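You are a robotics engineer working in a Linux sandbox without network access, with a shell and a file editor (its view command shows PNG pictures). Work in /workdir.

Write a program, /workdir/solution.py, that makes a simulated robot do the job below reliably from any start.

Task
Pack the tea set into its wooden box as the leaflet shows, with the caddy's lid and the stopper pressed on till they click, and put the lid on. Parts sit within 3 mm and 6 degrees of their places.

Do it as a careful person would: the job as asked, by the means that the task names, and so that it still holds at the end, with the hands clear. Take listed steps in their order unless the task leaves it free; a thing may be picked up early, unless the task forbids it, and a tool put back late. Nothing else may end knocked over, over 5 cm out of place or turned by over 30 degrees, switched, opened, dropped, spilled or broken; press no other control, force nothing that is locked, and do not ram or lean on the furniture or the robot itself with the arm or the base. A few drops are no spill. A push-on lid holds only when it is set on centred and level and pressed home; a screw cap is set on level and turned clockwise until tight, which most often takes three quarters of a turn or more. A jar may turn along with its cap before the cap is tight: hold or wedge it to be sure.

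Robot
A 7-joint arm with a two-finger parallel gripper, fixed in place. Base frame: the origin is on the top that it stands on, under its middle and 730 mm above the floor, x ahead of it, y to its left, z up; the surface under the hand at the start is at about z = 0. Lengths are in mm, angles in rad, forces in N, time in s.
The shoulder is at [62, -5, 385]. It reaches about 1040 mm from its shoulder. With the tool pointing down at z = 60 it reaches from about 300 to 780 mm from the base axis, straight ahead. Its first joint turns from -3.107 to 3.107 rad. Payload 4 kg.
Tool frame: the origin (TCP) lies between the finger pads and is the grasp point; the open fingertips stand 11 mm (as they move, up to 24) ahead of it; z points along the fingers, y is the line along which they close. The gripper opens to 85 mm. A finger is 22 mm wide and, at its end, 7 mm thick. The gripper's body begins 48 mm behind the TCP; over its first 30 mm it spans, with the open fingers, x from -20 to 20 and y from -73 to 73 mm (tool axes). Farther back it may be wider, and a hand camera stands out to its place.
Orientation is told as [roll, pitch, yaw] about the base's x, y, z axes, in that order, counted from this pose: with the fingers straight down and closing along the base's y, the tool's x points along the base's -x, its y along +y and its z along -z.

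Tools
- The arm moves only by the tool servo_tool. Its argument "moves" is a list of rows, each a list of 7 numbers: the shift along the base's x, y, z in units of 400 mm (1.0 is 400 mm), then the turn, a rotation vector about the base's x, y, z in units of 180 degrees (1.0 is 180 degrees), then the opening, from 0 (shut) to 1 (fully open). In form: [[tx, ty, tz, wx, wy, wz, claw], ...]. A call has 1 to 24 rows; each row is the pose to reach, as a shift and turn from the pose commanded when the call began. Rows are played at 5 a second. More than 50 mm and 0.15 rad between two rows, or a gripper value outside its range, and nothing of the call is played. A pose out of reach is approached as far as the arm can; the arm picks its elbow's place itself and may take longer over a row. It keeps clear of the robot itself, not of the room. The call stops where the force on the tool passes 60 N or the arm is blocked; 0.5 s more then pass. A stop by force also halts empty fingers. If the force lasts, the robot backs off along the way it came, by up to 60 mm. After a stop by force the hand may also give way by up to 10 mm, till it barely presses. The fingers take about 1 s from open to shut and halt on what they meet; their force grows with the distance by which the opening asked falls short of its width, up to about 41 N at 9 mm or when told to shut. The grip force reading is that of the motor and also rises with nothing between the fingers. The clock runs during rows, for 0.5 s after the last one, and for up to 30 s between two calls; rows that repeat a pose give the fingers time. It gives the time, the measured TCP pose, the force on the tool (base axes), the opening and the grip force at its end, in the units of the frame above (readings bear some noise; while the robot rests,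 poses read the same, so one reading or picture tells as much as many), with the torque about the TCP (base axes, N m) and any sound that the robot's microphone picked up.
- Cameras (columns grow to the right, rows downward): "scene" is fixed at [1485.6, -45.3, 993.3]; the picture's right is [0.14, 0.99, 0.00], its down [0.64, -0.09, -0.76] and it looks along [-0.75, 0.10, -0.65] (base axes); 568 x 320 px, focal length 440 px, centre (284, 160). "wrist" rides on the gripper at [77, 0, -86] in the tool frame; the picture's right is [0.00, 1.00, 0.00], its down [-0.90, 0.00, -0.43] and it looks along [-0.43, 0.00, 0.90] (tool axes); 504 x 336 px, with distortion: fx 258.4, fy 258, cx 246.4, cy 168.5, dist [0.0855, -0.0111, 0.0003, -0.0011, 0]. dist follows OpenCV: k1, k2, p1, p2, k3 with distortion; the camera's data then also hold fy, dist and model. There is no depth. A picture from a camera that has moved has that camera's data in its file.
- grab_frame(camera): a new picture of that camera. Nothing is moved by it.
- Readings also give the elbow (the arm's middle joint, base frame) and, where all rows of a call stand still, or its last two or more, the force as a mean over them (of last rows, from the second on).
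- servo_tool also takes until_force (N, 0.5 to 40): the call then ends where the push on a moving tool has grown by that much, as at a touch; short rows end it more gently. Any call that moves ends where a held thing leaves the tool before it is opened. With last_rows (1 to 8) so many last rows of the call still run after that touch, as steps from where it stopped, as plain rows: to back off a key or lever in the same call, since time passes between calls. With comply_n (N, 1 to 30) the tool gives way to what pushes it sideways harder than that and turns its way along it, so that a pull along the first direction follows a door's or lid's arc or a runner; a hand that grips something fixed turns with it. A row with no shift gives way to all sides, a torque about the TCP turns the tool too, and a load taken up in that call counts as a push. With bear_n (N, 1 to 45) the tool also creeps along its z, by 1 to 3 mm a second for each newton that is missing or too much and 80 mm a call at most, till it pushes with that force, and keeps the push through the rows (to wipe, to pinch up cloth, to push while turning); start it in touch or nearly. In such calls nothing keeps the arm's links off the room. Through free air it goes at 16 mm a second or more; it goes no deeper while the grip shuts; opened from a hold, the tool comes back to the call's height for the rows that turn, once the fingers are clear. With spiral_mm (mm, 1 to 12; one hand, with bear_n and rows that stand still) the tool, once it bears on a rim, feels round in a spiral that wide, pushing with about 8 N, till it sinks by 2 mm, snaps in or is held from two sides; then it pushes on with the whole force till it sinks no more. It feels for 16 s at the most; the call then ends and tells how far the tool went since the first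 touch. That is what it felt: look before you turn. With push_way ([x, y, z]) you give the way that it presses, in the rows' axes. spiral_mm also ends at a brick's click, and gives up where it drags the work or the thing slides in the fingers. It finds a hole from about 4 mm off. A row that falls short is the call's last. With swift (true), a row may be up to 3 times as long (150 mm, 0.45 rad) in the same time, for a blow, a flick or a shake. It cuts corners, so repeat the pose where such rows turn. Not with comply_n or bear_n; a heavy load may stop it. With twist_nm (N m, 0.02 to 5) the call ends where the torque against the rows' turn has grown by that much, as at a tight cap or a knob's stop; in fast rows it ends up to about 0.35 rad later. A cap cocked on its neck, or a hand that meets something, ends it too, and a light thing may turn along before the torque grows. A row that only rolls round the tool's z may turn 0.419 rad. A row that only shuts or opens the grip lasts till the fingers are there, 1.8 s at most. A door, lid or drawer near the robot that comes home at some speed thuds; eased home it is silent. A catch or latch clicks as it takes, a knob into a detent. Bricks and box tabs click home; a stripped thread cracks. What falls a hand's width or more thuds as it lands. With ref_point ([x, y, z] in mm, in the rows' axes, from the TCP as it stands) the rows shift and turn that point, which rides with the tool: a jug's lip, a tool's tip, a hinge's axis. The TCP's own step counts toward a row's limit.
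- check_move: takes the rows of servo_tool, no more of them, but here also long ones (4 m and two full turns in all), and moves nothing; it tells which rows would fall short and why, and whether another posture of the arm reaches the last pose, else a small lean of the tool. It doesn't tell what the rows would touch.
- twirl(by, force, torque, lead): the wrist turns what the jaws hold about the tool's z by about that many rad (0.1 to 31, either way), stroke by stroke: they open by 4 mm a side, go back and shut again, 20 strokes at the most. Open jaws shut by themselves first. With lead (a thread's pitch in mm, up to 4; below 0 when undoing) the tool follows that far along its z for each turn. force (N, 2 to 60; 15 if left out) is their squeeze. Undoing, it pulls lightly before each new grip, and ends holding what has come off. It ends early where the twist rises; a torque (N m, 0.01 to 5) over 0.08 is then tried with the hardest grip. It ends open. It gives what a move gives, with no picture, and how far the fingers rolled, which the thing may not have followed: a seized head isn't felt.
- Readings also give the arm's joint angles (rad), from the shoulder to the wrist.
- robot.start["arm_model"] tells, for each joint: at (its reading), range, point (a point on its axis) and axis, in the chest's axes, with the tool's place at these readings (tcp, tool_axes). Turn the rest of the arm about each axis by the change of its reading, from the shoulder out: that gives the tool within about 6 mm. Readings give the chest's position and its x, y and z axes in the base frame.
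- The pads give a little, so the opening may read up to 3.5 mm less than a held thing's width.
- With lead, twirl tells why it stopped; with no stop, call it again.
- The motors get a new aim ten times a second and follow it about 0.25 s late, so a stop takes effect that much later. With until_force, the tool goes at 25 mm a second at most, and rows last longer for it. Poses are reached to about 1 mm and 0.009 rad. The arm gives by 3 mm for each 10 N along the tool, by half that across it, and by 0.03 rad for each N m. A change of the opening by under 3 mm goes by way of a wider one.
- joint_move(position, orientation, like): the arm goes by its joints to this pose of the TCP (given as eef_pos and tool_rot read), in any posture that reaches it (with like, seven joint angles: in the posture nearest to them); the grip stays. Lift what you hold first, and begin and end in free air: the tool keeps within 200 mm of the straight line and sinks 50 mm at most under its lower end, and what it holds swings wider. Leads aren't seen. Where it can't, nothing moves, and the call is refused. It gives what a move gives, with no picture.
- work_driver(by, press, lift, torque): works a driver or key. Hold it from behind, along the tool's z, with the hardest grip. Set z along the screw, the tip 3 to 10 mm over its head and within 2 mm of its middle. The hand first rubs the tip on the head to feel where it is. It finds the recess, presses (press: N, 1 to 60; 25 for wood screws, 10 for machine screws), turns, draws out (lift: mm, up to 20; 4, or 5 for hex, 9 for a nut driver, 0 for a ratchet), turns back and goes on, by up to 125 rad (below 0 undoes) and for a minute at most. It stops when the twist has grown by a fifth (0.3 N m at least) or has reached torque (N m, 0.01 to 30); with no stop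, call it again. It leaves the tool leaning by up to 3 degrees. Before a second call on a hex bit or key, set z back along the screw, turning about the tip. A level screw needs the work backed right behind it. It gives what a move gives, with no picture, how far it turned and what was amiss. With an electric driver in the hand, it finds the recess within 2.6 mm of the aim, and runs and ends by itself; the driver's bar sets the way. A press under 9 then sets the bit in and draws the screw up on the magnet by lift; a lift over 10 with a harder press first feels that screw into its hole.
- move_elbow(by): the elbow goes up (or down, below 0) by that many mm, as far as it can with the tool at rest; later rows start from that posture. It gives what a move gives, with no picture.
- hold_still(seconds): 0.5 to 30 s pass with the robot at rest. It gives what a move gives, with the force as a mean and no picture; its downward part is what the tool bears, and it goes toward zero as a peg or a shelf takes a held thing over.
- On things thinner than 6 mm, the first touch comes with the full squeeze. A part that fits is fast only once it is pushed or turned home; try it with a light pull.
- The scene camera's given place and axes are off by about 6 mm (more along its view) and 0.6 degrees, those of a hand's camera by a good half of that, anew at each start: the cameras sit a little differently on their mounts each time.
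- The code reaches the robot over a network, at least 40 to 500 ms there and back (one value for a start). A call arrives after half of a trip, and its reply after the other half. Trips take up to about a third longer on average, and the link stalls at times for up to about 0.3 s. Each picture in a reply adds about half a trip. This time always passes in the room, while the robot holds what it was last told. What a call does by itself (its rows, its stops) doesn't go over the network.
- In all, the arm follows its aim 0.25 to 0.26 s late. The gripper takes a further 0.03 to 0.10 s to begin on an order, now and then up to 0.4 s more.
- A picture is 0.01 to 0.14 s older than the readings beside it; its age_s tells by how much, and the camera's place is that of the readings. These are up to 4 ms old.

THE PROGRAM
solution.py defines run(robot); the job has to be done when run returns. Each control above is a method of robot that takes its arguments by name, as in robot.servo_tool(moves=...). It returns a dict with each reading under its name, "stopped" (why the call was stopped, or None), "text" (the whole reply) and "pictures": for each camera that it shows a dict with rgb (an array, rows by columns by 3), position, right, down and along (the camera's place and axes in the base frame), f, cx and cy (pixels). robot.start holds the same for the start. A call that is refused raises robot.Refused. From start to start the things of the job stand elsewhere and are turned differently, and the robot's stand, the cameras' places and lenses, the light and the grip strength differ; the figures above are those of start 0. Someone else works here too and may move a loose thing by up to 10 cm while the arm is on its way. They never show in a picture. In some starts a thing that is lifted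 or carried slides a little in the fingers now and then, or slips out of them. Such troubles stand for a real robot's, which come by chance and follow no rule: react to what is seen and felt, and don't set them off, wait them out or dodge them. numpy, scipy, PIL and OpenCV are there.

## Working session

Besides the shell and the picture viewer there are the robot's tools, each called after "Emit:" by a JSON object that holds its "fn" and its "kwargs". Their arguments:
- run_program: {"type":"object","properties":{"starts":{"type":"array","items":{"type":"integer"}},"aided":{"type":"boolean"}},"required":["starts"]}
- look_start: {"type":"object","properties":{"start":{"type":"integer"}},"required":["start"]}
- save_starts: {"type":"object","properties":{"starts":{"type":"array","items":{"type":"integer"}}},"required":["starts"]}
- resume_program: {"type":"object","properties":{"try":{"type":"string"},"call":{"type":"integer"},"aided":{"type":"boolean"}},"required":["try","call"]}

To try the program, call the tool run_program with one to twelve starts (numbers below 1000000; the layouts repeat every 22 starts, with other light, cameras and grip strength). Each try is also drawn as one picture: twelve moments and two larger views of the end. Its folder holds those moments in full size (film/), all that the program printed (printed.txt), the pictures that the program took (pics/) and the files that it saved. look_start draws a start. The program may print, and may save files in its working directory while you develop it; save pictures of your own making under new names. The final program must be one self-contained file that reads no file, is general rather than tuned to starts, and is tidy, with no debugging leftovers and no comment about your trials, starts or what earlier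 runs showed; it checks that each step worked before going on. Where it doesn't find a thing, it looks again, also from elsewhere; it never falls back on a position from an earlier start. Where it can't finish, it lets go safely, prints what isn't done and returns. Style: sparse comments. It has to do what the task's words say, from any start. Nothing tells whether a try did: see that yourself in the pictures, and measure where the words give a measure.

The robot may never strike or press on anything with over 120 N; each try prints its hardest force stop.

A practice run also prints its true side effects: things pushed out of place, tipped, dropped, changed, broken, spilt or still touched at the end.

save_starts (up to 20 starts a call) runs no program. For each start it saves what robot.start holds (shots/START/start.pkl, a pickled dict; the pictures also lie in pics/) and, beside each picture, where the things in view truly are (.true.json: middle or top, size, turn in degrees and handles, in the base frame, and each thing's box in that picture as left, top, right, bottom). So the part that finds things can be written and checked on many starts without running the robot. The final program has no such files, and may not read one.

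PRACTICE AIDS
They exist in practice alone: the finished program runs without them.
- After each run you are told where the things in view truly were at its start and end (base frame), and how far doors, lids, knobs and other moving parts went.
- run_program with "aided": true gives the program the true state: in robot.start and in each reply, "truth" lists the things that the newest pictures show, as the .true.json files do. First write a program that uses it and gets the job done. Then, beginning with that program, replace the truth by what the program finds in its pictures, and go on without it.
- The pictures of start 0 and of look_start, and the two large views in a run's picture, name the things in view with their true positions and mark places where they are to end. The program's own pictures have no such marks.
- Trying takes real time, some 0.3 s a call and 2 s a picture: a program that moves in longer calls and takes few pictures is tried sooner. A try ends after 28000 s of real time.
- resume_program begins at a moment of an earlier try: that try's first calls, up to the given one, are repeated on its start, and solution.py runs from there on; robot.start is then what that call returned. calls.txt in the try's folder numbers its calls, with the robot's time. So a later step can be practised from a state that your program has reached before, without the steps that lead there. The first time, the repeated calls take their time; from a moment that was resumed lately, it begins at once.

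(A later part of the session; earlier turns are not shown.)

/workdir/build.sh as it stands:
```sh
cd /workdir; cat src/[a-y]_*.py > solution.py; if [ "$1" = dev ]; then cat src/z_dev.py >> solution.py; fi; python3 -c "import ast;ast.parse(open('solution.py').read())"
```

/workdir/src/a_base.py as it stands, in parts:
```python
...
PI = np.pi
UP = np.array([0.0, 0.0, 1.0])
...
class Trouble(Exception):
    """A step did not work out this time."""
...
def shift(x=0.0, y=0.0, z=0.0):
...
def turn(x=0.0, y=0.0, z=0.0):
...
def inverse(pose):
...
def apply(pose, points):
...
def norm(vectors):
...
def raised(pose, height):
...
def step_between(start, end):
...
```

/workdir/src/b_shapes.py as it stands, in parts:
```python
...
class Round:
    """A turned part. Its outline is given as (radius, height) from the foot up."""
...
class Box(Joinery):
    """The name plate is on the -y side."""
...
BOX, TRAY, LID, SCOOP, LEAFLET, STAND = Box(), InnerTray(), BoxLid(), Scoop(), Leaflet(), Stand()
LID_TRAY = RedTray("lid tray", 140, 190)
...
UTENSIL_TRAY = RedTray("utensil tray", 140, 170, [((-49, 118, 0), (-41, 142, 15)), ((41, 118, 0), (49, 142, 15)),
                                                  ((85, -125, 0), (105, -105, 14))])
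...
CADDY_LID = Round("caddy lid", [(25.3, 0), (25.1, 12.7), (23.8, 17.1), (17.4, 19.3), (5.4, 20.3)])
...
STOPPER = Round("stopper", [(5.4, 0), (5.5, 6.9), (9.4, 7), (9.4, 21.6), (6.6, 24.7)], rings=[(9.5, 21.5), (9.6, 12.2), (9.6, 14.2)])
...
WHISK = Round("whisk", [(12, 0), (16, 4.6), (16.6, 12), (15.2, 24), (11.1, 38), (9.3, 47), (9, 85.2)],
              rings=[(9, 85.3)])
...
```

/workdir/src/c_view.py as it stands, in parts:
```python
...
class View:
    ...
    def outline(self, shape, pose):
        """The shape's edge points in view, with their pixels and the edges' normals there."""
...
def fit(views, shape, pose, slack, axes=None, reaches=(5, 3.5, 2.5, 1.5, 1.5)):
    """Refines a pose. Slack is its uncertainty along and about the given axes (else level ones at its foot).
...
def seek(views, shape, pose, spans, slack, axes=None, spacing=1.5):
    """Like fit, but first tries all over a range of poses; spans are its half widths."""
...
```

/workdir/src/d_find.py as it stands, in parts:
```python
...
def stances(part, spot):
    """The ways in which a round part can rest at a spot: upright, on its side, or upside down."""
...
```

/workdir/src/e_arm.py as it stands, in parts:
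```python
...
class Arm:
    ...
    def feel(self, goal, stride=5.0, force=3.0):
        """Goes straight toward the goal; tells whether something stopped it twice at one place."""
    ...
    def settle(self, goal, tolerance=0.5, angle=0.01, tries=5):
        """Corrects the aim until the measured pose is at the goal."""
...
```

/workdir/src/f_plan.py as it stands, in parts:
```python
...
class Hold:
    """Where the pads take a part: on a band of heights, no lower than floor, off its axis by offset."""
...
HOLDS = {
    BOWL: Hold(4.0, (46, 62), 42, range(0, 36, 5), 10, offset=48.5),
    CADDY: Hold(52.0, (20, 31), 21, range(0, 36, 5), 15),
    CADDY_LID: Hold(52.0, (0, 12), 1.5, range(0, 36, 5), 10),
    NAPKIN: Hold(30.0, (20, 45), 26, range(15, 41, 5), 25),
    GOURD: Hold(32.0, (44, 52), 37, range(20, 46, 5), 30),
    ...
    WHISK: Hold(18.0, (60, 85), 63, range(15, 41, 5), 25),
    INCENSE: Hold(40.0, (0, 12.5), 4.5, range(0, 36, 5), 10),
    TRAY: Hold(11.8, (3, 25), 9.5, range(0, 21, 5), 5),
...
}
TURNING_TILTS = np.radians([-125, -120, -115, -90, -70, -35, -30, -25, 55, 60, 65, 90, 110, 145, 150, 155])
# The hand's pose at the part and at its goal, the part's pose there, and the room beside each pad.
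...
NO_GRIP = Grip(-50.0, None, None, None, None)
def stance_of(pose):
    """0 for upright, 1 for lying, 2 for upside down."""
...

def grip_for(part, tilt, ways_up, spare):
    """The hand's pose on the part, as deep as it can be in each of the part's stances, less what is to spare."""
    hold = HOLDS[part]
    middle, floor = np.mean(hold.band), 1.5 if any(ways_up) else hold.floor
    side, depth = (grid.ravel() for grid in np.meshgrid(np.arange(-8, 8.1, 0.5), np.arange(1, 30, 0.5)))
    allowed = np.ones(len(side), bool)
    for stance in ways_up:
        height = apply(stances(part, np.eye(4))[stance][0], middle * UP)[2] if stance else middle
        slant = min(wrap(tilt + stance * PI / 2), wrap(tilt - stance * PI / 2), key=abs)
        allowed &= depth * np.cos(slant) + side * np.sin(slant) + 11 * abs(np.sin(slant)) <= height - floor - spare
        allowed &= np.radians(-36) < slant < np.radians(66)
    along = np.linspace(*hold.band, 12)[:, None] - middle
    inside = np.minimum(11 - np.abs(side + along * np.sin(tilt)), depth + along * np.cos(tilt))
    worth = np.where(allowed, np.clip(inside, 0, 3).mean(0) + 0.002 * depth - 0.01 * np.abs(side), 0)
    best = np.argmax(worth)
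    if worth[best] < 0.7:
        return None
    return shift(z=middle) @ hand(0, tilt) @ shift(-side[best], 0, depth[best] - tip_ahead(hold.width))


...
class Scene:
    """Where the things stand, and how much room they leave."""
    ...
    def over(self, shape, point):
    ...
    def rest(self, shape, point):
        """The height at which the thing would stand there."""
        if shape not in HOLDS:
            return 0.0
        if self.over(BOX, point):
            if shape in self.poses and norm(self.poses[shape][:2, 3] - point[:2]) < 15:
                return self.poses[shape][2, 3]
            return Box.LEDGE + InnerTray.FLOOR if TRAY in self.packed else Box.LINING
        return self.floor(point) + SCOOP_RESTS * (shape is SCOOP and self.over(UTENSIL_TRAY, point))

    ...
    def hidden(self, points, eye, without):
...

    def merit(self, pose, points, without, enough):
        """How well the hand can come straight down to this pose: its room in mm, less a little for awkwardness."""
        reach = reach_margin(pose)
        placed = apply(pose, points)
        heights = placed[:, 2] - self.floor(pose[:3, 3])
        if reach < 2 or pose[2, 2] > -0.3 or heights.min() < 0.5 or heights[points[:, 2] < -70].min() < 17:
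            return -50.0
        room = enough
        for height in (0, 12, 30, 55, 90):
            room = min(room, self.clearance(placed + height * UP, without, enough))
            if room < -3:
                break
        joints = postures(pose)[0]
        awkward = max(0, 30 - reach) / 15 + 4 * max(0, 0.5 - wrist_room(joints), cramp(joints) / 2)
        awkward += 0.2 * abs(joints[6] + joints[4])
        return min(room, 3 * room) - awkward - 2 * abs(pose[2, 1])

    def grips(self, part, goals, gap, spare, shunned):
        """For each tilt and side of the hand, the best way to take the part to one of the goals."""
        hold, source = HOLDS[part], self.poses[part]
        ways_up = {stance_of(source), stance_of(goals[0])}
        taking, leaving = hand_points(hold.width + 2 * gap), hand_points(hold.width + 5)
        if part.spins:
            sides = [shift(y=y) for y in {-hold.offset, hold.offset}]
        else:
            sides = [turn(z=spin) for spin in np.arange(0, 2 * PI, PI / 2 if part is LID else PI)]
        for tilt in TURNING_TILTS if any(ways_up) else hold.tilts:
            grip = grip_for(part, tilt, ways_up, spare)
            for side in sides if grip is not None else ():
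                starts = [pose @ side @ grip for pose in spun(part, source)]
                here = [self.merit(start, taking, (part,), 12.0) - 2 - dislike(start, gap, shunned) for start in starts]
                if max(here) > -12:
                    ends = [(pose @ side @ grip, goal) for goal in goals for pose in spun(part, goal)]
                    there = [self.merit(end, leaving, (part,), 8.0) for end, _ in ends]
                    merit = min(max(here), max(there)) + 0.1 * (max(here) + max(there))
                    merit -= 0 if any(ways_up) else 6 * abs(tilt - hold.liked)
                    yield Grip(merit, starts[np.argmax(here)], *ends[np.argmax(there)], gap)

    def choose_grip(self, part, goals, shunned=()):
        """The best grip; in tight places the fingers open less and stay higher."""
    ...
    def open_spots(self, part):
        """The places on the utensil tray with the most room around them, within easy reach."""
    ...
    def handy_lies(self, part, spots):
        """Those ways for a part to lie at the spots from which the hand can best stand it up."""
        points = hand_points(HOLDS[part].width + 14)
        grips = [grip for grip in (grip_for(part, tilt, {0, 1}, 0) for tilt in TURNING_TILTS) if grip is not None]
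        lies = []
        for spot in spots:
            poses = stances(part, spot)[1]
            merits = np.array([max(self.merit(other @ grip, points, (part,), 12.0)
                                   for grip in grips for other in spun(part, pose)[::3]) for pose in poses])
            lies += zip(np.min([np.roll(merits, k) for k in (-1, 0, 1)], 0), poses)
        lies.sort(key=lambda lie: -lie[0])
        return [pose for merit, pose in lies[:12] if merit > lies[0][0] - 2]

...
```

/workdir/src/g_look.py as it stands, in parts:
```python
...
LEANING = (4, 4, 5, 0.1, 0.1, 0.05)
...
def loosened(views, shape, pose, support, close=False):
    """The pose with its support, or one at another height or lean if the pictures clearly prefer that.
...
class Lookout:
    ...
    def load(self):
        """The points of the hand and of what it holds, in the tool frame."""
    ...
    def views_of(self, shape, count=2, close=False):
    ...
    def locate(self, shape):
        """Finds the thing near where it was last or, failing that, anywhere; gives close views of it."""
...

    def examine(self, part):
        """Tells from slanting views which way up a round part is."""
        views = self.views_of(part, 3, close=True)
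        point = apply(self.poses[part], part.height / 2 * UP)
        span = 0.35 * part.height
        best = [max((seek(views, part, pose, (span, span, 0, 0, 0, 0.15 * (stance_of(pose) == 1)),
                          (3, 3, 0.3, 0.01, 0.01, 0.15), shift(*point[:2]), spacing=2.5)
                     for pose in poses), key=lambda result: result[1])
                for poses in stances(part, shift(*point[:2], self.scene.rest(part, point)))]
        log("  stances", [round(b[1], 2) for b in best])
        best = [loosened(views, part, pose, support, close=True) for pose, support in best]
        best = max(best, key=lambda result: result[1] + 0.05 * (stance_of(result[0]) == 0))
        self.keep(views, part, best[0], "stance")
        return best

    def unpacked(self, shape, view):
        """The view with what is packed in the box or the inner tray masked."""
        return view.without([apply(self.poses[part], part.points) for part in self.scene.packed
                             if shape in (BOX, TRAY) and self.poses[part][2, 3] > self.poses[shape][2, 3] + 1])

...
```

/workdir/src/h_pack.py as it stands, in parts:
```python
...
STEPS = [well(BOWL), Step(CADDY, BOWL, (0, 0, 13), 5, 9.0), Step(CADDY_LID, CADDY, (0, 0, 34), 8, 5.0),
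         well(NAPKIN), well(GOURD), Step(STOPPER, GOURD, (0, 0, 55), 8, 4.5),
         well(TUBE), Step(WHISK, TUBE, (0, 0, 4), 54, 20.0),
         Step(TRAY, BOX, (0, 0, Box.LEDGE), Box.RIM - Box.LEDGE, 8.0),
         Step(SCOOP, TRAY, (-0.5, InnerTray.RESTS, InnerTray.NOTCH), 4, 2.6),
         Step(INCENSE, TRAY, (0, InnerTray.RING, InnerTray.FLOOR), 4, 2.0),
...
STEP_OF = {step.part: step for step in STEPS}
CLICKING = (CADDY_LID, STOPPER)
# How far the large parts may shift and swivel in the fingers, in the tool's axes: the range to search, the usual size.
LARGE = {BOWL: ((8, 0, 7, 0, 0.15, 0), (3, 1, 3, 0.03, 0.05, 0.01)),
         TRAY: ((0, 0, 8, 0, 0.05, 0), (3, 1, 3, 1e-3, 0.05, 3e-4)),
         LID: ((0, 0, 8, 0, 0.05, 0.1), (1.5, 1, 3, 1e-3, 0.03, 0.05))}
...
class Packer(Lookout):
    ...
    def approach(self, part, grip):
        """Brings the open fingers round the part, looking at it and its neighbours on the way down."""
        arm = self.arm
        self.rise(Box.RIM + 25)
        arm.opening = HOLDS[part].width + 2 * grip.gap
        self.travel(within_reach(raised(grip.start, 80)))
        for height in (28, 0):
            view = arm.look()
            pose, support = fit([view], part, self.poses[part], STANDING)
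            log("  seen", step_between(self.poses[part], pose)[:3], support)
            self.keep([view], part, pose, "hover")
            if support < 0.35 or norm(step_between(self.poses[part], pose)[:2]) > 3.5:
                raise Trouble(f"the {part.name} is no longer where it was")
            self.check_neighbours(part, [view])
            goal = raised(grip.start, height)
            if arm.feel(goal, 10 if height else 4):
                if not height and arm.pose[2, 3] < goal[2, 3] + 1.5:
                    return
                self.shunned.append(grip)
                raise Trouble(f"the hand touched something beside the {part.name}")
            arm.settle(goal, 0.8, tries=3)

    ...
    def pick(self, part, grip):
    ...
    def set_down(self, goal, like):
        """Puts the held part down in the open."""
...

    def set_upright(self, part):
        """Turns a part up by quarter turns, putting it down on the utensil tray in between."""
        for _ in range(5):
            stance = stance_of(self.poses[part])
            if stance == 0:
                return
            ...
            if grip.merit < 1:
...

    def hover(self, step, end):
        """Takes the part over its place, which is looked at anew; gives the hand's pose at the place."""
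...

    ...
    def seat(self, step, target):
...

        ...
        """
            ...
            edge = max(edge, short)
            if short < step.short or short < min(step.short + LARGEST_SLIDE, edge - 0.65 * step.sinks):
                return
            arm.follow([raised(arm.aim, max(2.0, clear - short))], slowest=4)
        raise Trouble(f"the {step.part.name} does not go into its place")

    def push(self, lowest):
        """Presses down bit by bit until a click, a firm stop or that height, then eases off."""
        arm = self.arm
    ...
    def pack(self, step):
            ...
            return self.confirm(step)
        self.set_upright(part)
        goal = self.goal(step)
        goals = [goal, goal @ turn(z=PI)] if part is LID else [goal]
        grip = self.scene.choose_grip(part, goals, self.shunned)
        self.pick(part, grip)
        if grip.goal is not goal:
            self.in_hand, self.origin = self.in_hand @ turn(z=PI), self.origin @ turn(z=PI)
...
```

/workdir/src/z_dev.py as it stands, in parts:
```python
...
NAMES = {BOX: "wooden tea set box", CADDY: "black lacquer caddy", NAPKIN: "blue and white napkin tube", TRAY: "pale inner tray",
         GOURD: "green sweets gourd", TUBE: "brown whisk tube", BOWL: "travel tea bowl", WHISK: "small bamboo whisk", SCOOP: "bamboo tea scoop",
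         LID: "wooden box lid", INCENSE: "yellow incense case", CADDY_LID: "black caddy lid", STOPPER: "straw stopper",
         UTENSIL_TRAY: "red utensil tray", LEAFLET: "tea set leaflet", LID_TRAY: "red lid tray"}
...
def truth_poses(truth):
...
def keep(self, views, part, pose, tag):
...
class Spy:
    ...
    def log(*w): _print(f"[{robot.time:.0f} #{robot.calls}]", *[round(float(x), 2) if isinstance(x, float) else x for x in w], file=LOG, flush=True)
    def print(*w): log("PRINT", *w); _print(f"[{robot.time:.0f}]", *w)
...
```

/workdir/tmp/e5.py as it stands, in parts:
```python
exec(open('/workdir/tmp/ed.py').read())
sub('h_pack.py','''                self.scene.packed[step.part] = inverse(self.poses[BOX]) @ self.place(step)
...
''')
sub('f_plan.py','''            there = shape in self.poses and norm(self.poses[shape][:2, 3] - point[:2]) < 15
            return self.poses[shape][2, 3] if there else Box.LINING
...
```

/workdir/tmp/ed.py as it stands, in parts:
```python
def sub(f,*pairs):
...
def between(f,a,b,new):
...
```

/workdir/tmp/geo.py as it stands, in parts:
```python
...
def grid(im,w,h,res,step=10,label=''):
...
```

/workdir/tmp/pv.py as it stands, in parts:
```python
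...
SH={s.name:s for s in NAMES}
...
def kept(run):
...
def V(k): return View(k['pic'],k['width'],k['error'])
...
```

View /workdir/tmp/m.png

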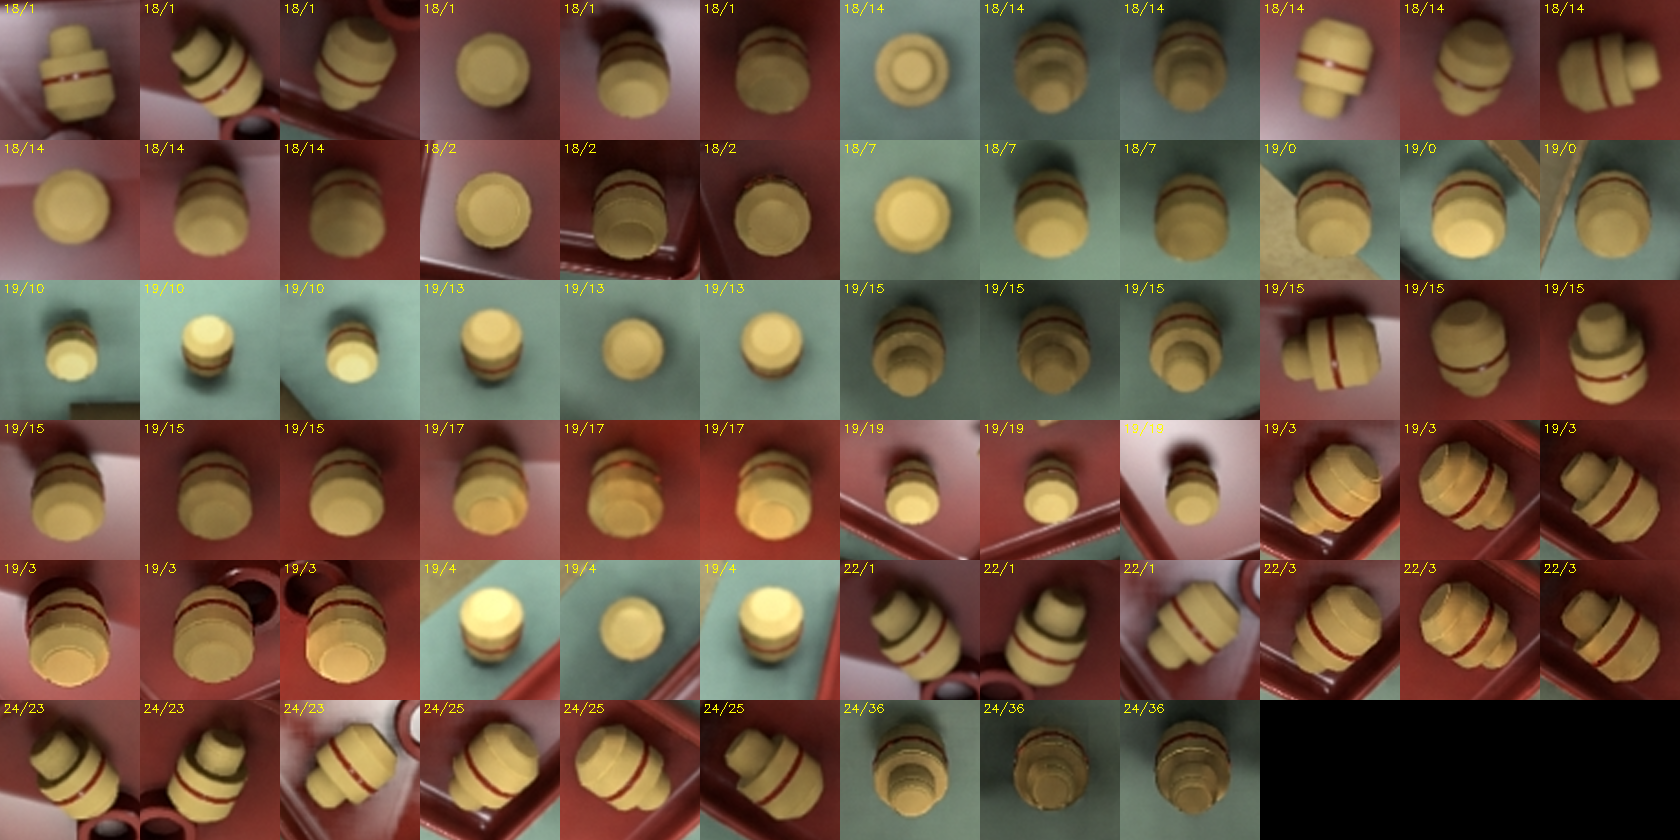

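```bash
cd /workdir && cat > tmp/sg3.py <<'EOF'
exec(open('/workdir/tmp/pv.py').read())
G=pickle.load(open('/workdir/tmp/stance.pkl','rb'))
OUT=STOPPER.outline
M={'old':STOPPER,
   'new':Round("stopper",OUT,rings=[(9.5,21.5),(9.6,12.2),(9.6,14.2),(5.5,-0.1),(9.5,6.8),(5.7,6.7)])}
for run,g in G:
    k=g[0]; t=k['truth'][NAMES[SH[k['part']]]]
    if k['part']!='stopper': continue
    st=round(t['tilt']/90)
    if st==1: continue
    views=[V(k) for k in g]; c=np.array(t['centre']); floor=t['foot_top_z'][0]
    line=f"{run[1:]:12} st{st} floor {floor:4.0f}"
    for name,part in M.items():
        res=[]
        for s in (0,2):
            pose=stances(part,shift(c[0]+.5,c[1]-.5,floor))[s][0]
            p,sup=seek(views,part,pose,(6,6,0,0,0,0),(3,3,.3,.01,.01,.15),shift(*c[:2]),spacing=2.5)
            o,b=max(seek(views, part, p, (3, 3, 9, 0, 0, 0), LEANING, spacing=2.0),fit(views, part, p, LEANING, reaches=(8, 6, 4, 2.5, 1.5, 1.5)),key=lambda r:r[1])
            n=sum(len(v.outline(part,o)[0]) for v in views)
            res.append((sup,b,apply(o,part.points)[:,2].min()-floor,n))
        a,b=res if st==0 else res[::-1]
        line+=f" | {name} fixed {a[0]:.2f} {b[0]:.2f} loose {a[1]:.2f} {b[1]:.2f} dz {a[2]:+.1f} {b[2]:+.1f} n {a[3]} {b[3]}"
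    print(line,flush=True)
EOF
python3 tmp/sg3.py
```

```text
18_start1    st0 floor    4 | old fixed 0.72 0.52 loose 0.73 0.68 dz -0.6 +3.5 n 185 206 | new fixed 0.72 0.51 loose 0.77 0.60 dz -0.2 +3.1 n 220 330
18_start14   st2 floor    0 | old fixed 0.68 0.56 loose 0.81 0.78 dz -0.8 -3.7 n 203 180 | new fixed 0.62 0.46 loose 0.74 0.79 dz -1.0 -3.6 n 331 213
18_start14   st0 floor    4 | old fixed 0.90 0.49 loose 0.90 0.75 dz -0.5 +3.6 n 181 202 | new fixed 0.92 0.45 loose 0.90 0.65 dz -0.3 +3.0 n 212 332
18_start2    st0 floor    4 | old fixed 0.81 0.52 loose 0.87 0.72 dz -0.0 +4.6 n 174 193 | new fixed 0.77 0.50 loose 0.84 0.64 dz +0.1 +3.2 n 198 334
18_start7    st0 floor    0 | old fixed 0.75 0.45 loose 0.79 0.68 dz +0.1 +3.0 n 187 203 | new fixed 0.68 0.42 loose 0.77 0.58 dz +1.4 +3.1 n 217 329
19_start0    st0 floor    0 | old fixed 0.80 0.45 loose 0.80 0.69 dz -0.3 +4.1 n 187 193 | new fixed 0.76 0.38 loose 0.76 0.59 dz -0.0 +3.0 n 225 315
19_start10   st0 floor    0 | old fixed 0.81 0.54 loose 0.83 0.67 dz -0.5 +2.7 n 193 197 | new fixed 0.75 0.52 loose 0.77 0.64 dz -0.3 +2.3 n 239 321
19_start13   st0 floor    0 | old fixed 0.85 0.60 loose 0.88 0.79 dz -0.9 +3.0 n 176 201 | new fixed 0.81 0.60 loose 0.85 0.73 dz -1.1 +2.7 n 207 337
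19_start15   st2 floor    0 | old fixed 0.75 0.44 loose 0.73 0.67 dz -0.7 -2.7 n 192 199 | new fixed 0.70 0.47 loose 0.75 0.68 dz -1.1 -3.4 n 314 240
19_start15   st0 floor    4 | old fixed 0.76 0.47 loose 0.80 0.65 dz -0.2 +3.8 n 199 192 | new fixed 0.75 0.40 loose 0.79 0.56 dz +0.4 +2.3 n 242 312
19_start17   st0 floor    4 | old fixed 0.81 0.47 loose 0.82 0.71 dz +0.1 +4.4 n 194 194 | new fixed 0.77 0.46 loose 0.84 0.55 dz +0.4 +3.5 n 236 315
19_start19   st0 floor    4 | old fixed 0.87 0.58 loose 0.87 0.75 dz -0.3 +2.5 n 195 199 | new fixed 0.86 0.50 loose 0.84 0.66 dz +0.0 +1.4 n 235 319
19_start3    st0 floor   14 | old fixed 0.76 0.49 loose 0.77 0.67 dz -0.1 +1.9 n 205 190 | new fixed 0.79 0.47 loose 0.79 0.58 dz +0.6 +1.5 n 250 312
19_start3    st0 floor   14 | old fixed 0.78 0.48 loose 0.82 0.64 dz +0.1 +2.1 n 201 191 | new fixed 0.77 0.45 loose 0.83 0.56 dz +0.5 +1.5 n 248 309
19_start3    st0 floor   14 | old fixed 0.75 0.54 loose 0.76 0.63 dz -0.1 +1.9 n 205 192 | new fixed 0.75 0.46 loose 0.72 0.57 dz +0.5 +2.0 n 248 312
19_start3    st0 floor   14 | old fixed 0.81 0.47 loose 0.76 0.68 dz +0.3 +1.6 n 203 193 | new fixed 0.74 0.51 loose 0.75 0.60 dz +0.5 +1.3 n 248 308
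19_start3    st0 floor   14 | old fixed 0.75 0.49 loose 0.77 0.66 dz -0.2 +1.2 n 205 194 | new fixed 0.76 0.51 loose 0.84 0.59 dz +0.4 +0.9 n 250 313
19_start4    st0 floor    0 | old fixed 0.82 0.64 loose 0.94 0.80 dz -0.0 +3.3 n 185 207 | new fixed 0.77 0.53 loose 0.93 0.70 dz +0.2 +3.1 n 217 338
19_start6    st0 floor    4 | old fixed 0.73 0.49 loose 0.76 0.66 dz -0.1 +2.7 n 193 194 | new fixed 0.70 0.42 loose 0.74 0.60 dz +0.9 +2.2 n 237 318
19_start7    st0 floor    0 | old fixed 0.76 0.51 loose 0.74 0.61 dz -0.7 +2.1 n 201 195 | new fixed 0.71 0.43 loose 0.73 0.53 dz -0.6 +2.1 n 239 314
19_start9    st0 floor    0 | old fixed 0.74 0.48 loose 0.76 0.62 dz -0.5 +2.2 n 194 197 | new fixed 0.68 0.41 loose 0.70 0.56 dz -0.4 +1.6 n 239 315
22_start1    st0 floor    4 | old fixed 0.77 0.43 loose 0.83 0.67 dz +0.3 +3.9 n 191 195 | new fixed 0.73 0.34 loose 0.82 0.61 dz +0.8 +3.1 n 234 314
22_start10   st0 floor    0 | old fixed 0.79 0.55 loose 0.85 0.75 dz -0.4 +2.6 n 195 197 | new fixed 0.77 0.51 loose 0.83 0.67 dz -0.3 +2.1 n 239 321
22_start11   st0 floor    0 | old fixed 0.76 0.54 loose 0.81 0.72 dz -0.4 +2.9 n 191 193 | new fixed 0.70 0.50 loose 0.71 0.63 dz +0.9 +2.5 n 234 315
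22_start11   st0 floor    0 | old fixed 0.79 0.56 loose 0.81 0.71 dz -0.6 +2.3 n 193 193 | new fixed 0.75 0.52 loose 0.76 0.64 dz -0.3 +2.3 n 234 315
22_start12   st0 floor    4 | old fixed 0.89 0.51 loose 0.86 0.70 dz -0.3 +3.7 n 192 191 | new fixed 0.85 0.42 loose 0.84 0.59 dz +0.4 +2.4 n 234 313
22_start16   st0 floor    0 | old fixed 0.82 0.48 loose 0.81 0.68 dz -0.4 +1.7 n 195 193 | new fixed 0.71 0.42 loose 0.75 0.60 dz -0.2 +1.3 n 238 317
22_start18   st0 floor    0 | old fixed 0.77 0.45 loose 0.79 0.65 dz +0.2 +5.5 n 185 194 | new fixed 0.68 0.44 loose 0.75 0.58 dz +1.4 +3.5 n 222 321
22_start20   st0 floor    0 | old fixed 0.77 0.48 loose 0.76 0.63 dz -0.6 +3.4 n 196 192 | new fixed 0.70 0.42 loose 0.74 0.55 dz -0.2 +2.7 n 240 313
22_start21   st0 floor    4 | old fixed 0.85 0.63 loose 0.90 0.79 dz +0.3 +3.8 n 187 206 | new fixed 0.82 0.57 loose 0.87 0.71 dz +0.3 +3.4 n 215 339
22_start3    st0 floor    4 | old fixed 0.79 0.54 loose 0.79 0.65 dz -0.2 +2.8 n 195 190 | new fixed 0.80 0.51 loose 0.79 0.61 dz +0.5 +2.2 n 236 314
22_start5    st0 floor    0 | old fixed 0.84 0.65 loose 0.84 0.79 dz -0.3 +3.2 n 179 205 | new fixed 0.81 0.61 loose 0.85 0.75 dz -0.3 +3.0 n 202 337
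22_start8    st0 floor    0 | old fixed 0.73 0.47 loose 0.74 0.67 dz -0.2 +2.9 n 196 193 | new fixed 0.66 0.43 loose 0.67 0.57 dz +0.9 +2.6 n 238 310
24_start22   st0 floor    0 | old fixed 0.82 0.50 loose 0.83 0.71 dz -0.2 +3.5 n 187 194 | new fixed 0.79 0.40 loose 0.79 0.61 dz -0.1 +2.9 n 225 315
24_start23   st0 floor    4 | old fixed 0.76 0.49 loose 0.83 0.66 dz +0.3 +3.0 n 197 195 | new fixed 0.72 0.40 loose 0.78 0.57 dz +0.8 +2.6 n 239 313
24_start25   st0 floor    4 | old fixed 0.75 0.43 loose 0.84 0.65 dz +0.3 +3.4 n 196 192 | new fixed 0.73 0.35 loose 0.77 0.56 dz +0.9 +2.8 n 238 314
24_start29   st0 floor    0 | old fixed 0.76 0.46 loose 0.75 0.64 dz -0.6 +2.4 n 192 194 | new fixed 0.70 0.43 loose 0.74 0.56 dz -0.7 +2.2 n 232 314
24_start30   st0 floor    0 | old fixed 0.76 0.48 loose 0.76 0.63 dz -0.6 +2.8 n 196 195 | new fixed 0.71 0.42 loose 0.68 0.54 dz +0.8 +2.8 n 237 314
24_start32   st0 floor    0 | old fixed 0.84 0.60 loose 0.83 0.75 dz -0.6 +2.2 n 197 194 | new fixed 0.79 0.55 loose 0.77 0.68 dz -0.4 +2.4 n 240 312
24_start33   st0 floor    0 | old fixed 0.76 0.53 loose 0.73 0.64 dz -0.6 +2.0 n 192 191 | new fixed 0.72 0.45 loose 0.77 0.54 dz +0.3 +2.4 n 234 316
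24_start36   st2 floor    0 | old fixed 0.77 0.51 loose 0.78 0.78 dz -0.3 -3.8 n 194 181 | new fixed 0.79 0.56 loose 0.77 0.75 dz -0.6 -3.6 n 317 215
24_start36   st2 floor   69 | old fixed 0.71 0.68 loose 0.86 0.92 dz +1.5 -2.7 n 193 191 | new fixed 0.78 0.68 loose 0.82 0.85 dz +0.5 -2.4 n 319 232
24_start36   st2 floor   70 | old fixed 0.79 0.53 loose 0.84 0.82 dz +0.4 -2.9 n 195 188 | new fixed 0.79 0.58 loose 0.81 0.75 dz -0.4 -2.7 n 318 227
24_start36   st2 floor   70 | old fixed 0.81 0.49 loose 0.85 0.87 dz +0.3 -3.3 n 193 189 | new fixed 0.84 0.52 loose 0.82 0.80 dz -0.3 -3.2 n 316 228
24_start36   st2 floor   70 | old fixed 0.83 0.50 loose 0.88 0.89 dz -0.2 -3.2 n 196 190 | new fixed 0.83 0.54 loose 0.82 0.61 dz -0.8 +2.6 n 321 232
24_start36   st2 floor   70 | old fixed 0.81 0.56 loose 0.85 0.87 dz -0.2 -3.3 n 197 188 | new fixed 0.80 0.56 loose 0.84 0.80 dz -0.8 -3.4 n 323 229
24_start36   st2 floor   69 | old fixed 0.81 0.63 loose 0.83 0.84 dz +1.4 -2.3 n 193 186 | new fixed 0.82 0.65 loose 0.80 0.80 dz +0.5 -2.0 n 314 229
24_start36   st2 floor   69 | old fixed 0.74 0.68 loose 0.83 0.92 dz +1.6 -2.5 n 195 192 | new fixed 0.80 0.70 loose 0.81 0.89 dz +0.2 -2.2 n 326 232
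24_start38   st0 floor    0 | old fixed 0.73 0.48 loose 0.74 0.65 dz +0.0 +1.7 n 197 191 | new fixed 0.65 0.46 loose 0.72 0.58 dz +0.2 +1.6 n 239 313
24_start40   st0 floor    0 | old fixed 0.78 0.44 loose 0.79 0.69 dz +0.2 +4.5 n 190 196 | new fixed 0.72 0.34 loose 0.77 0.57 dz +0.7 +3.6 n 227 317
24_start42   st0 floor    0 | old fixed 0.73 0.42 loose 0.77 0.63 dz -0.0 +2.9 n 194 194 | new fixed 0.67 0.37 loose 0.69 0.56 dz +0.6 +2.4 n 236 315
24_start43   st0 floor    4 | old fixed 0.86 0.48 loose 0.87 0.77 dz +0.1 +3.6 n 183 203 | new fixed 0.86 0.44 loose 0.88 0.70 dz +0.1 +3.5 n 217 340
```

```bash
cd /workdir && rm -rf old/src_024 && cp -r src old/src_024 && cat tmp/ed.py && cat > tmp/e1.py <<'EOF'
exec(open('/workdir/tmp/ed.py').read())
sub('f_plan', 'INCENSE: Hold(40.0, (0, 12.5), 4.5, range(0, 36, 5), 10),', 'INCENSE: Hold(40.0, (0, 12.5), 4.5, range(-15, 36, 5), 10),')
sub('f_plan', 'TURNING_TILTS = np.radians([-125, -120, -115, -90, -70, -35, -30, -25, 55, 60, 65, 90, 110, 145, 150, 155])',
 '''# Outside the box, and to turn a part over, the hand may come at these tilts and nearly down to the table.
FREE_TILTS = np.radians([-125, -120, -115, -90, -70, -35, -30, -25, -15, 0, 15, 30, 45, 55, 60, 65, 90, 110, 145, 150, 155])
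FREE_FLOOR = 1.5''')
sub('f_plan', '''def grip_for(part, tilt, ways_up, spare):
    """The hand's pose on the part, as deep as it can be in each of the part's stances, less what is to spare."""
    hold = HOLDS[part]
    middle, floor = np.mean(hold.band), 1.5 if any(ways_up) else hold.floor
    side, depth = (grid.ravel() for grid in np.meshgrid(np.arange(-8, 8.1, 0.5), np.arange(1, 30, 0.5)))''',
'''def grip_for(part, tilt, ways_up, floor):
    """The hand's pose on the part, as deep as the floor allows in each of the part's stances."""
    hold = HOLDS[part]
    middle = np.mean(hold.band)
    side, depth = (grid.ravel() for grid in np.meshgrid(np.arange(-8, 8.1, 0.5), np.arange(1, 13.1, 0.5)))''')
sub('f_plan', '<= height - floor - spare', '<= height - floor')
sub('f_plan', '''        ways_up = {stance_of(source), stance_of(goals[0])}
''', '''        ways_up = {stance_of(source), stance_of(goals[0])}
        free = any(ways_up) or not (self.over(BOX, source[:3, 3]) or self.over(BOX, goals[0][:3, 3]))
''')
sub('f_plan', '''        for tilt in TURNING_TILTS if any(ways_up) else hold.tilts:
            grip = grip_for(part, tilt, ways_up, spare)''', '''        for tilt in FREE_TILTS if free else hold.tilts:
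            grip = grip_for(part, tilt, ways_up, (FREE_FLOOR if free else hold.floor) + spare)''')
sub('f_plan', '(grip_for(part, tilt, {0, 1}, 0) for tilt in TURNING_TILTS)', '(grip_for(part, tilt, {0, 1}, FREE_FLOOR) for tilt in FREE_TILTS)')
sub('f_plan', '''            if shape in self.poses and norm(self.poses[shape][:2, 3] - point[:2]) < 15:
                return self.poses[shape][2, 3]''', '''            if shape in self.poses and norm(middle_of(shape, self.poses[shape])[:2] - point[:2]) < 15:
                return lowest_of(shape, self.poses[shape])''')
sub('f_plan', '''def grip_for(''', '''def middle_of(shape, pose):
    return apply(pose, shape.height / 2 * UP)


def lowest_of(shape, pose):
    return apply(pose, shape.points)[:, 2].min()


def grip_for(''')
between('g_look', '    def examine(self, part):', '    def unpacked(', '''    def examine(self, part):
        """Tells from slanting views which way up a round part is; most likely it rests on what is known to be there."""
        views = self.views_of(part, 3, close=True)
        point = middle_of(part, self.poses[part])
        span, floor = 0.35 * part.height, self.scene.rest(part, point)
        resting = [max((seek(views, part, pose, (span, span, 0, 0, 0, 0.15 * (stance_of(pose) == 1)),
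                             (3, 3, 0.3, 0.01, 0.01, 0.15), shift(*point[:2]), spacing=2.5)
                        for pose in poses), key=lambda result: result[1])
                   for poses in stances(part, shift(*point[:2], floor))]
        log("  stances", [round(b[1], 2) for b in resting])
        loose = [loosened(views, part, pose, support, close=True) for pose, support in resting]
        loose = [(pose, support - 0.12) for pose, support in loose
                 if lowest_of(part, pose) > floor - 2 or self.scene.over(BOX, point)]
        best = max(resting + loose, key=lambda result: result[1] + 0.03 * (stance_of(result[0]) == 0))
        self.keep(views, part, best[0], "stance")
        return best

''')
sub('h_pack', '''            if support < 0.35 or norm(step_between(self.poses[part], pose)[:2]) > 3.5:
''', '''            shown = self.scene.hidden(apply(pose, part.points), view.eye, (part,)).mean() < 0.4
            if shown and (support < 0.35 or norm(step_between(self.poses[part], pose)[:2]) > 3.5):
''')
between('h_pack', '    def set_upright(self, part):', '    def hover(', '''    def set_aside(self, part, grip):
        self.pick(part, grip)
        self.set_down(grip.goal, grip.end)
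        self.shunned = []
        self.locate(part)

    def set_upright(self, part):
        """Turns a part up by quarter turns, putting it down on the utensil tray in between."""
        for _ in range(5):
            stance = stance_of(self.poses[part])
            if stance == 0:
                return
            spots = self.scene.open_spots(part)
            grip = self.scene.choose_grip(part, spots, self.shunned) if stance == 1 else NO_GRIP
            if grip.merit < 1:
                lying = self.scene.choose_grip(part, self.scene.handy_lies(part, spots), self.shunned)
                grip = max(grip, lying, key=lambda grip: grip.merit)
            self.set_aside(part, grip)
        raise Trouble(f"the {part.name} does not stand up")

    def prepare(self, part, goals):
        """Gives a grip that takes the part to its place; a part that is hemmed in is first moved into the open.

        So is a stopper that did not go in, since only there it shows for sure which way up it is.
        """
        self.set_upright(part)
        grip = self.scene.choose_grip(part, goals, self.shunned)
        doubtful = part is STOPPER and self.scene.over(BOX, self.poses[part][:3, 3])
        if doubtful or (part.spins and grip.merit < -1.5):
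            aside = self.scene.choose_grip(part, self.scene.open_spots(part), self.shunned)
            if doubtful or aside.merit > grip.merit + 1:
                self.set_aside(part, aside)
                self.set_upright(part)
                grip = self.scene.choose_grip(part, goals)
        return grip

''')
sub('h_pack', '''        self.set_upright(part)
        goal = self.goal(step)
        goals = [goal, goal @ turn(z=PI)] if part is LID else [goal]
        grip = self.scene.choose_grip(part, goals, self.shunned)
        self.pick(part, grip)
''', '''        goal = self.goal(step)
        grip = self.prepare(part, [goal, goal @ turn(z=PI)] if part is LID else [goal])
        self.pick(part, grip)
''')
sub('h_pack', '''edge - 0.65 * step.sinks):
                return
''', '''edge - 0.65 * step.sinks):
                if step.part in LOOSE and norm(step_between(aim, arm.pose)[:2]) > 1.1:
                    arm.settle(raised(aim, short + 1.5), 0.6, tries=3)
                    arm.feel(raised(arm.aim, -4), 2)
                    log("  trimmed", step_between(aim, arm.pose)[:3])
                return
''')
sub('h_pack', '''CLICKING = (CADDY_LID, STOPPER)
''', '''CLICKING = (CADDY_LID, STOPPER)
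# Parts with so much play in their places that the hand has to centre them.
LOOSE = (WHISK, SCOOP)
''')
EOF
python3 tmp/e1.py && sh build.sh dev && cat tmp/t5.py
```

```text
def sub(f,*pairs):
    f='/workdir/src/'+f; s=open(f).read()
    for a,b in zip(pairs[::2],pairs[1::2]):
        assert s.count(a)==1,(f,a,s.count(a))
        s=s.replace(a,b)
    open(f,'w').write(s)
def between(f,a,b,new):
    f='/workdir/src/'+f; s=open(f).read(); i=s.index(a); j=s.index(b,i)
    open(f,'w').write(s[:i]+new+s[j:])Traceback (most recent call last):
  File "/workdir/tmp/e1.py", line 2, in <module>
    sub('f_plan', 'INCENSE: Hold(40.0, (0, 12.5), 4.5, range(0, 36, 5), 10),', 'INCENSE: Hold(40.0, (0, 12.5), 4.5, range(-15, 36, 5), 10),')
    ~~~^^^^^^^^^^^^^^^^^^^^^^^^^^^^^^^^^^^^^^^^^^^^^^^^^^^^^^^^^^^^^^^^^^^^^^^^^^^^^^^^^^^^^^^^^^^^^^^^^^^^^^^^^^^^^^^^^^^^^^^^^^^^^^^^^^^^^^
  File "<string>", line 2, in sub
FileNotFoundError: [Errno 2] No such file or directory: '/workdir/src/f_plan'
```

```bash
cd /workdir && sed -i -E "s/'(f_plan|g_look|h_pack)'/'\1.py'/" tmp/e1.py && python3 tmp/e1.py && sh build.sh dev && cat tmp/t5.py && cat > tmp/t6.py <<'EOF'
exec(open('/workdir/tmp/pv.py').read())
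import time
K=kept('024_start29'); T=truth_poses(list(K[-1]['truth'].values())); T0=truth_poses(list(K[0]['truth'].values()))
def place(sc,step):
    base=sc.poses[BOX] if step.base is BOX else place(sc,STEP_OF[step.base]); return base@shift(*step.place)
part=SH[sys.argv[1]]
for side,(x,y) in {'front':(-67,-1),'back':(40,1),'end':(-1,-30)}.items():
  for gap in (3,10,20,28,45):
    sc=Scene()
    for s in (BOX,UTENSIL_TRAY,LEAFLET,LID_TRAY,LID): 
        if s in T0 or s in T: sc.poses[s]=T0.get(s,T.get(s))
    for st in STEPS:
        if st.part is part: break
        sc.poses[st.part]=place(sc,st)
    p=(x,y*(85+gap+part.radius),0) if side!='end' else (x*(120+gap+part.radius),y,0)
    p=apply(sc.poses[BOX],np.array(p,float)); p[2]=sc.floor(p)
    sc.poses[part]=shift(*p)
    t=time.time()
    g=sc.choose_grip(part,[place(sc,STEP_OF[part])]); a=sc.choose_grip(part,sc.open_spots(part))
    f=lambda g: f"{g.merit:6.1f} gap {g.gap} tilt {np.degrees(np.arccos(-g.start[2,2])):.0f}" if g.start is not None else 'none'
    print(part.name,side,gap,'direct',f(g),'| aside',f(a),round(time.time()-t,1),flush=True)
EOF
(python3 tmp/t6.py "incense case"; python3 tmp/t6.py "stopper") > tmp/o1.txt 2>&1 & (python3 tmp/t6.py "caddy lid";  python3 tmp/t6.py "gourd") > tmp/o2.txt 2>&1; wait; cat tmp/o1.txt tmp/o2.txt
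```

```text
exec(open('/workdir/tmp/k.py').read().split("if __name__")[0])
_src=open('/workdir/src/z_dev.py').read(); exec(_src[:_src.index('def keep')])
import time
for f in sorted(glob.glob('/workdir/runs/01[67]_*/kept.pkl'),key=lambda f:int(f.split('start')[1].split('/')[0])):
    st=int(f.split('start')[1].split('/')[0])
    if str(st) not in sys.argv[1].split(','): continue
    K=pickle.load(open(f,'rb')); T=truth_poses(K[-1]['truth'].values())
    p=Packer.__new__(Packer); p.scene=Scene(); p.poses=p.scene.poses; p.poses.update(T); out=[]; t0=time.time()
    for step in STEPS:
        goal=p.goal(step); goals=[goal,goal@turn(z=PI)] if step.part is LID else [goal]
        if step.part is STOPPER and st in (1,3,14,15):
            c=p.poses[STOPPER]
            p.poses[STOPPER]=stances(STOPPER,c)[2][0] if st>3 else c@shift(z=9.4)@turn(z=np.radians(0))@turn(y=PI/2)@shift(z=-12.4)
            if st<4: p.poses[STOPPER]=shift(*c[:3,3])@shift(z=9.4)@turn(z=np.radians({1:-135,3:-44}[st]))@turn(y=PI/2)@shift(z=-12.4)
            for _ in range(4):
                stance=stance_of(p.poses[STOPPER])
                if stance==0: break
                spots=p.scene.open_spots(STOPPER)
                g=p.scene.choose_grip(STOPPER,spots) if stance==1 else NO_GRIP
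                if g.merit<1: g=max(g,p.scene.choose_grip(STOPPER,p.scene.handy_lies(STOPPER,spots)),key=lambda g:g.merit)
                if g.start is None: out.append('NOGRIP'); break
                out.append(f"<{stance}->{stance_of(g.goal)} {g.merit:.1f} g{g.gap} t{np.degrees(np.arccos(-g.start[2,2])):.0f},{np.degrees(np.arccos(-g.end[2,2])):.0f}>"); p.poses[STOPPER]=g.goal
        g=p.scene.choose_grip(step.part,goals)
        out.append(f"{g.merit:.1f}"+('' if g.gap==7 else f"(g{g.gap})"))
        p.poses[step.part]=goal
    print(st,*out,'t',round(time.time()-t0),flush=True)
Still running in the background as job /tmp/bash_jobs.1000/2c230bea359c (pid 8090).
```

```bash
cd /workdir; cat tmp/o1.txt tmp/o2.txt; ps aux | grep t6.py | head; cat /tmp/bash_jobs.1000/2c230bea359c/rc
```

```text
incense case front 3 direct   -1.7 gap 7 tilt 5 | aside   -0.4 gap 7 tilt 45 34.6
incense case front 10 direct    0.6 gap 7 tilt 5 | aside    6.0 gap 7 tilt 25 14.5
incense case front 20 direct    1.2 gap 7 tilt 15 | aside    6.1 gap 7 tilt 25 18.1
incense case front 28 direct    4.1 gap 7 tilt 15 | aside    7.6 gap 7 tilt 30 15.1
incense case front 45 direct    6.1 gap 7 tilt 15 | aside    9.1 gap 7 tilt 15 18.6
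incense case back 3 direct none | aside none 2.0
incense case back 10 direct   -5.6 gap 7 tilt 5 | aside none 3.7
incense case back 20 direct   -6.1 gap 7 tilt 10 | aside  -14.7 gap 4 tilt 30 8.3
incense case back 28 direct   -7.9 gap 7 tilt 15 | aside    0.0 gap 4 tilt 30 20.1
incense case back 45 direct   -2.8 gap 7 tilt 10 | aside    7.6 gap 7 tilt 30 14.8
incense case end 3 direct   -0.6 gap 7 tilt 10 | aside   -1.7 gap 7 tilt 25 37.8
incense case end 10 direct   -4.9 gap 7 tilt 0 | aside   -4.7 gap 7 tilt 0 38.4
incense case end 20 direct   -3.2 gap 7 tilt 15 | aside    1.3 gap 7 tilt 30 26.5
incense case end 28 direct   -2.3 gap 7 tilt 15 | aside    0.9 gap 7 tilt 30 24.7
incense case end 45 direct    5.6 gap 7 tilt 0 | aside    7.1 gap 7 tilt 0 20.5
stopper front 3 direct  -14.0 gap 7 tilt 35 | aside  -11.3 gap 7 tilt 15 24.0
stopper front 10 direct   -3.3 gap 7 tilt 45 | aside   -1.0 gap 7 tilt 45 54.3
stopper front 20 direct    0.8 gap 4 tilt 25 | aside    8.3 gap 7 tilt 30 14.1
stopper front 28 direct    0.1 gap 7 tilt 30 | aside    9.1 gap 7 tilt 30 10.7
stopper front 45 direct    0.5 gap 7 tilt 25 | aside    9.2 gap 7 tilt 30 10.3
stopper back 3 direct none | aside none 4.0
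stopper back 10 direct  -14.3 gap 4 tilt 40 | aside none 4.1
stopper back 20 direct   -2.7 gap 4 tilt 35 | aside  -19.9 gap 3 tilt 35 5.7
stopper back 28 direct   -0.6 gap 4 tilt 35 | aside   -2.7 gap 7 tilt 30 21.0
stopper back 45 direct    0.0 gap 7 tilt 30 | aside    9.1 gap 7 tilt 30 7.5
stopper end 3 direct  -13.3 gap 7 tilt 45 | aside   -6.4 gap 7 tilt 60 29.4
stopper end 10 direct   -2.2 gap 4 tilt 45 | aside   -0.9 gap 7 tilt 30 55.3
stopper end 20 direct   -0.7 gap 7 tilt 25 | aside   -5.9 gap 7 tilt 30 50.3
stopper end 28 direct    0.6 gap 4 tilt 25 | aside    0.4 gap 7 tilt 30 13.2
stopper end 45 direct    0.8 gap 4 tilt 25 | aside    0.8 gap 7 tilt 30 15.8
caddy lid front 3 direct    3.8 gap 7 tilt 35 | aside    4.9 gap 7 tilt 30 7.5
caddy lid front 10 direct    3.9 gap 7 tilt 35 | aside    6.1 gap 7 tilt 25 10.6
caddy lid front 20 direct    4.3 gap 7 tilt 30 | aside    7.0 gap 7 tilt 15 10.9
caddy lid front 28 direct    4.8 gap 7 tilt 25 | aside    7.6 gap 7 tilt 30 9.3
caddy lid front 45 direct    6.8 gap 7 tilt 10 | aside    9.2 gap 7 tilt 15 11.7
caddy lid back 3 direct   -6.2 gap 7 tilt 5 | aside none 2.5
caddy lid back 10 direct   -8.8 gap 7 tilt 10 | aside none 2.6
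caddy lid back 20 direct   -5.3 gap 4 tilt 35 | aside  -12.1 gap 4 tilt 30 5.2
caddy lid back 28 direct    1.5 gap 7 tilt 35 | aside    0.8 gap 4 tilt 30 8.7
caddy lid back 45 direct    5.0 gap 7 tilt 25 | aside    7.6 gap 7 tilt 30 6.1
caddy lid end 3 direct   -3.8 gap 4 tilt 10 | aside   -7.5 gap 7 tilt 0 20.8
caddy lid end 10 direct   -2.2 gap 7 tilt 35 | aside   -1.1 gap 7 tilt 45 23.3
caddy lid end 20 direct    2.4 gap 7 tilt 35 | aside    2.5 gap 7 tilt 30 11.2
caddy lid end 28 direct    1.3 gap 7 tilt 30 | aside    1.6 gap 7 tilt 30 10.8
caddy lid end 45 direct    6.1 gap 7 tilt 5 | aside    8.7 gap 7 tilt 0 11.9
gourd front 3 direct    6.4 gap 7 tilt 30 | aside    5.9 gap 7 tilt 15 12.0
gourd front 10 direct    6.6 gap 7 tilt 30 | aside    9.6 gap 7 tilt 30 9.8
gourd front 20 direct    6.6 gap 7 tilt 30 | aside    9.7 gap 7 tilt 30 10.3
gourd front 28 direct    6.6 gap 7 tilt 30 | aside    9.7 gap 7 tilt 30 11.1
gourd front 45 direct    6.6 gap 7 tilt 30 | aside    9.7 gap 7 tilt 30 13.9
gourd back 3 direct none | aside none 5.7
gourd back 10 direct   -1.5 gap 4 tilt 35 | aside   -5.7 gap 4 tilt 45 17.6
gourd back 20 direct    3.5 gap 7 tilt 40 | aside    0.4 gap 4 tilt 30 15.5
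gourd back 28 direct    6.4 gap 7 tilt 30 | aside    7.3 gap 7 tilt 30 10.2
gourd back 45 direct    6.5 gap 7 tilt 30 | aside    9.6 gap 7 tilt 30 10.2
gourd end 3 direct    6.5 gap 7 tilt 30 | aside    7.4 gap 7 tilt 15 10.7
gourd end 10 direct    6.6 gap 7 tilt 30 | aside    9.7 gap 7 tilt 30 12.3
gourd end 20 direct    6.6 gap 7 tilt 30 | aside    9.7 gap 7 tilt 30 13.4
gourd end 28 direct    6.6 gap 7 tilt 30 | aside    9.7 gap 7 tilt 30 12.7
gourd end 45 direct    6.6 gap 7 tilt 30 | aside    9.8 gap 7 tilt 30 10.8
agent     8133  0.0  0.0   4320  2668 ?        S    09:33   0:00 grep t6.py
0
```

```bash
cd /workdir && cat > tmp/e2.py <<'EOF'
exec(open('/workdir/tmp/ed.py').read())
sub('f_plan.py', '''    def merit(self, pose, points, without, enough):''', '''    def beyond_walls(self, points, tcp):
        """How far the points reach past the box's walls, seen from the side that the TCP is on."""
        if BOX not in self.poses:
            return 0.0
        local = apply(inverse(self.poses[BOX]), points)
        inward = (np.array([116, 81]) - np.abs(local[:, :2])).min(1)
        return max(0.0, np.minimum(-inward if self.over(BOX, tcp) else inward, Box.RIM - local[:, 2]).max())

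    def merit(self, pose, points, without, enough):''')
sub('f_plan.py', '''        if reach < 2 or pose[2, 2] > -0.3 or heights.min() < 0.5 or heights[points[:, 2] < -70].min() < 17:
            return -50.0
''', '''        if (reach < 2 or pose[2, 2] > -0.3 or heights.min() < 0.5 or heights[points[:, 2] < -70].min() < 17
                or self.beyond_walls(placed, pose[:3, 3]) > 0.5):
            return -50.0
''')
EOF
python3 tmp/e2.py && sh build.sh dev && sed -i 's/for gap in (3,10,20,28,45)/for gap in (10,20,28)/' tmp/t6.py && (timeout 500 python3 tmp/t6.py "incense case" > tmp/o1.txt 2>&1 & timeout 500 python3 tmp/t5.py 0,7,10,14 > tmp/o2.txt 2>&1; wait; cat tmp/o1.txt tmp/o2.txt)
```

```text
incense case front 10 direct none | aside    6.0 gap 7 tilt 25 5.8
incense case front 20 direct    1.2 gap 7 tilt 15 | aside    6.1 gap 7 tilt 25 6.8
incense case front 28 direct    4.1 gap 7 tilt 15 | aside    7.6 gap 7 tilt 30 8.0
incense case back 10 direct none | aside none 0.4
incense case back 20 direct none | aside  -14.7 gap 4 tilt 30 3.1
incense case back 28 direct none | aside    0.0 gap 4 tilt 30 6.9
incense case end 10 direct none | aside  -10.2 gap 7 tilt 25 9.7
incense case end 20 direct   -3.2 gap 7 tilt 15 | aside    1.3 gap 7 tilt 30 7.6
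incense case end 28 direct   -2.3 gap 7 tilt 15 | aside    0.9 gap 7 tilt 30 12.1
0 9.8 5.5 4.6 2.8 8.3 2.7 1.7 7.4 9.5 3.9 6.2 9.7 t 30
7 9.2 5.3 6.9 0.1 6.3 0.2 0.7 7.8 9.5 3.0 6.7 9.7 t 31
10 7.5 5.1 6.4 0.7 5.7 0.0(g4) -0.6 6.4 7.6 0.3 5.7 8.1 t 34
14 9.6 5.2 7.1 2.2 7.4 <2->1 9.6 g7 t35,55> <1->0 9.6 g7 t30,60> 1.6 1.3 6.8 9.7 4.3 6.5 9.7 t 34
```

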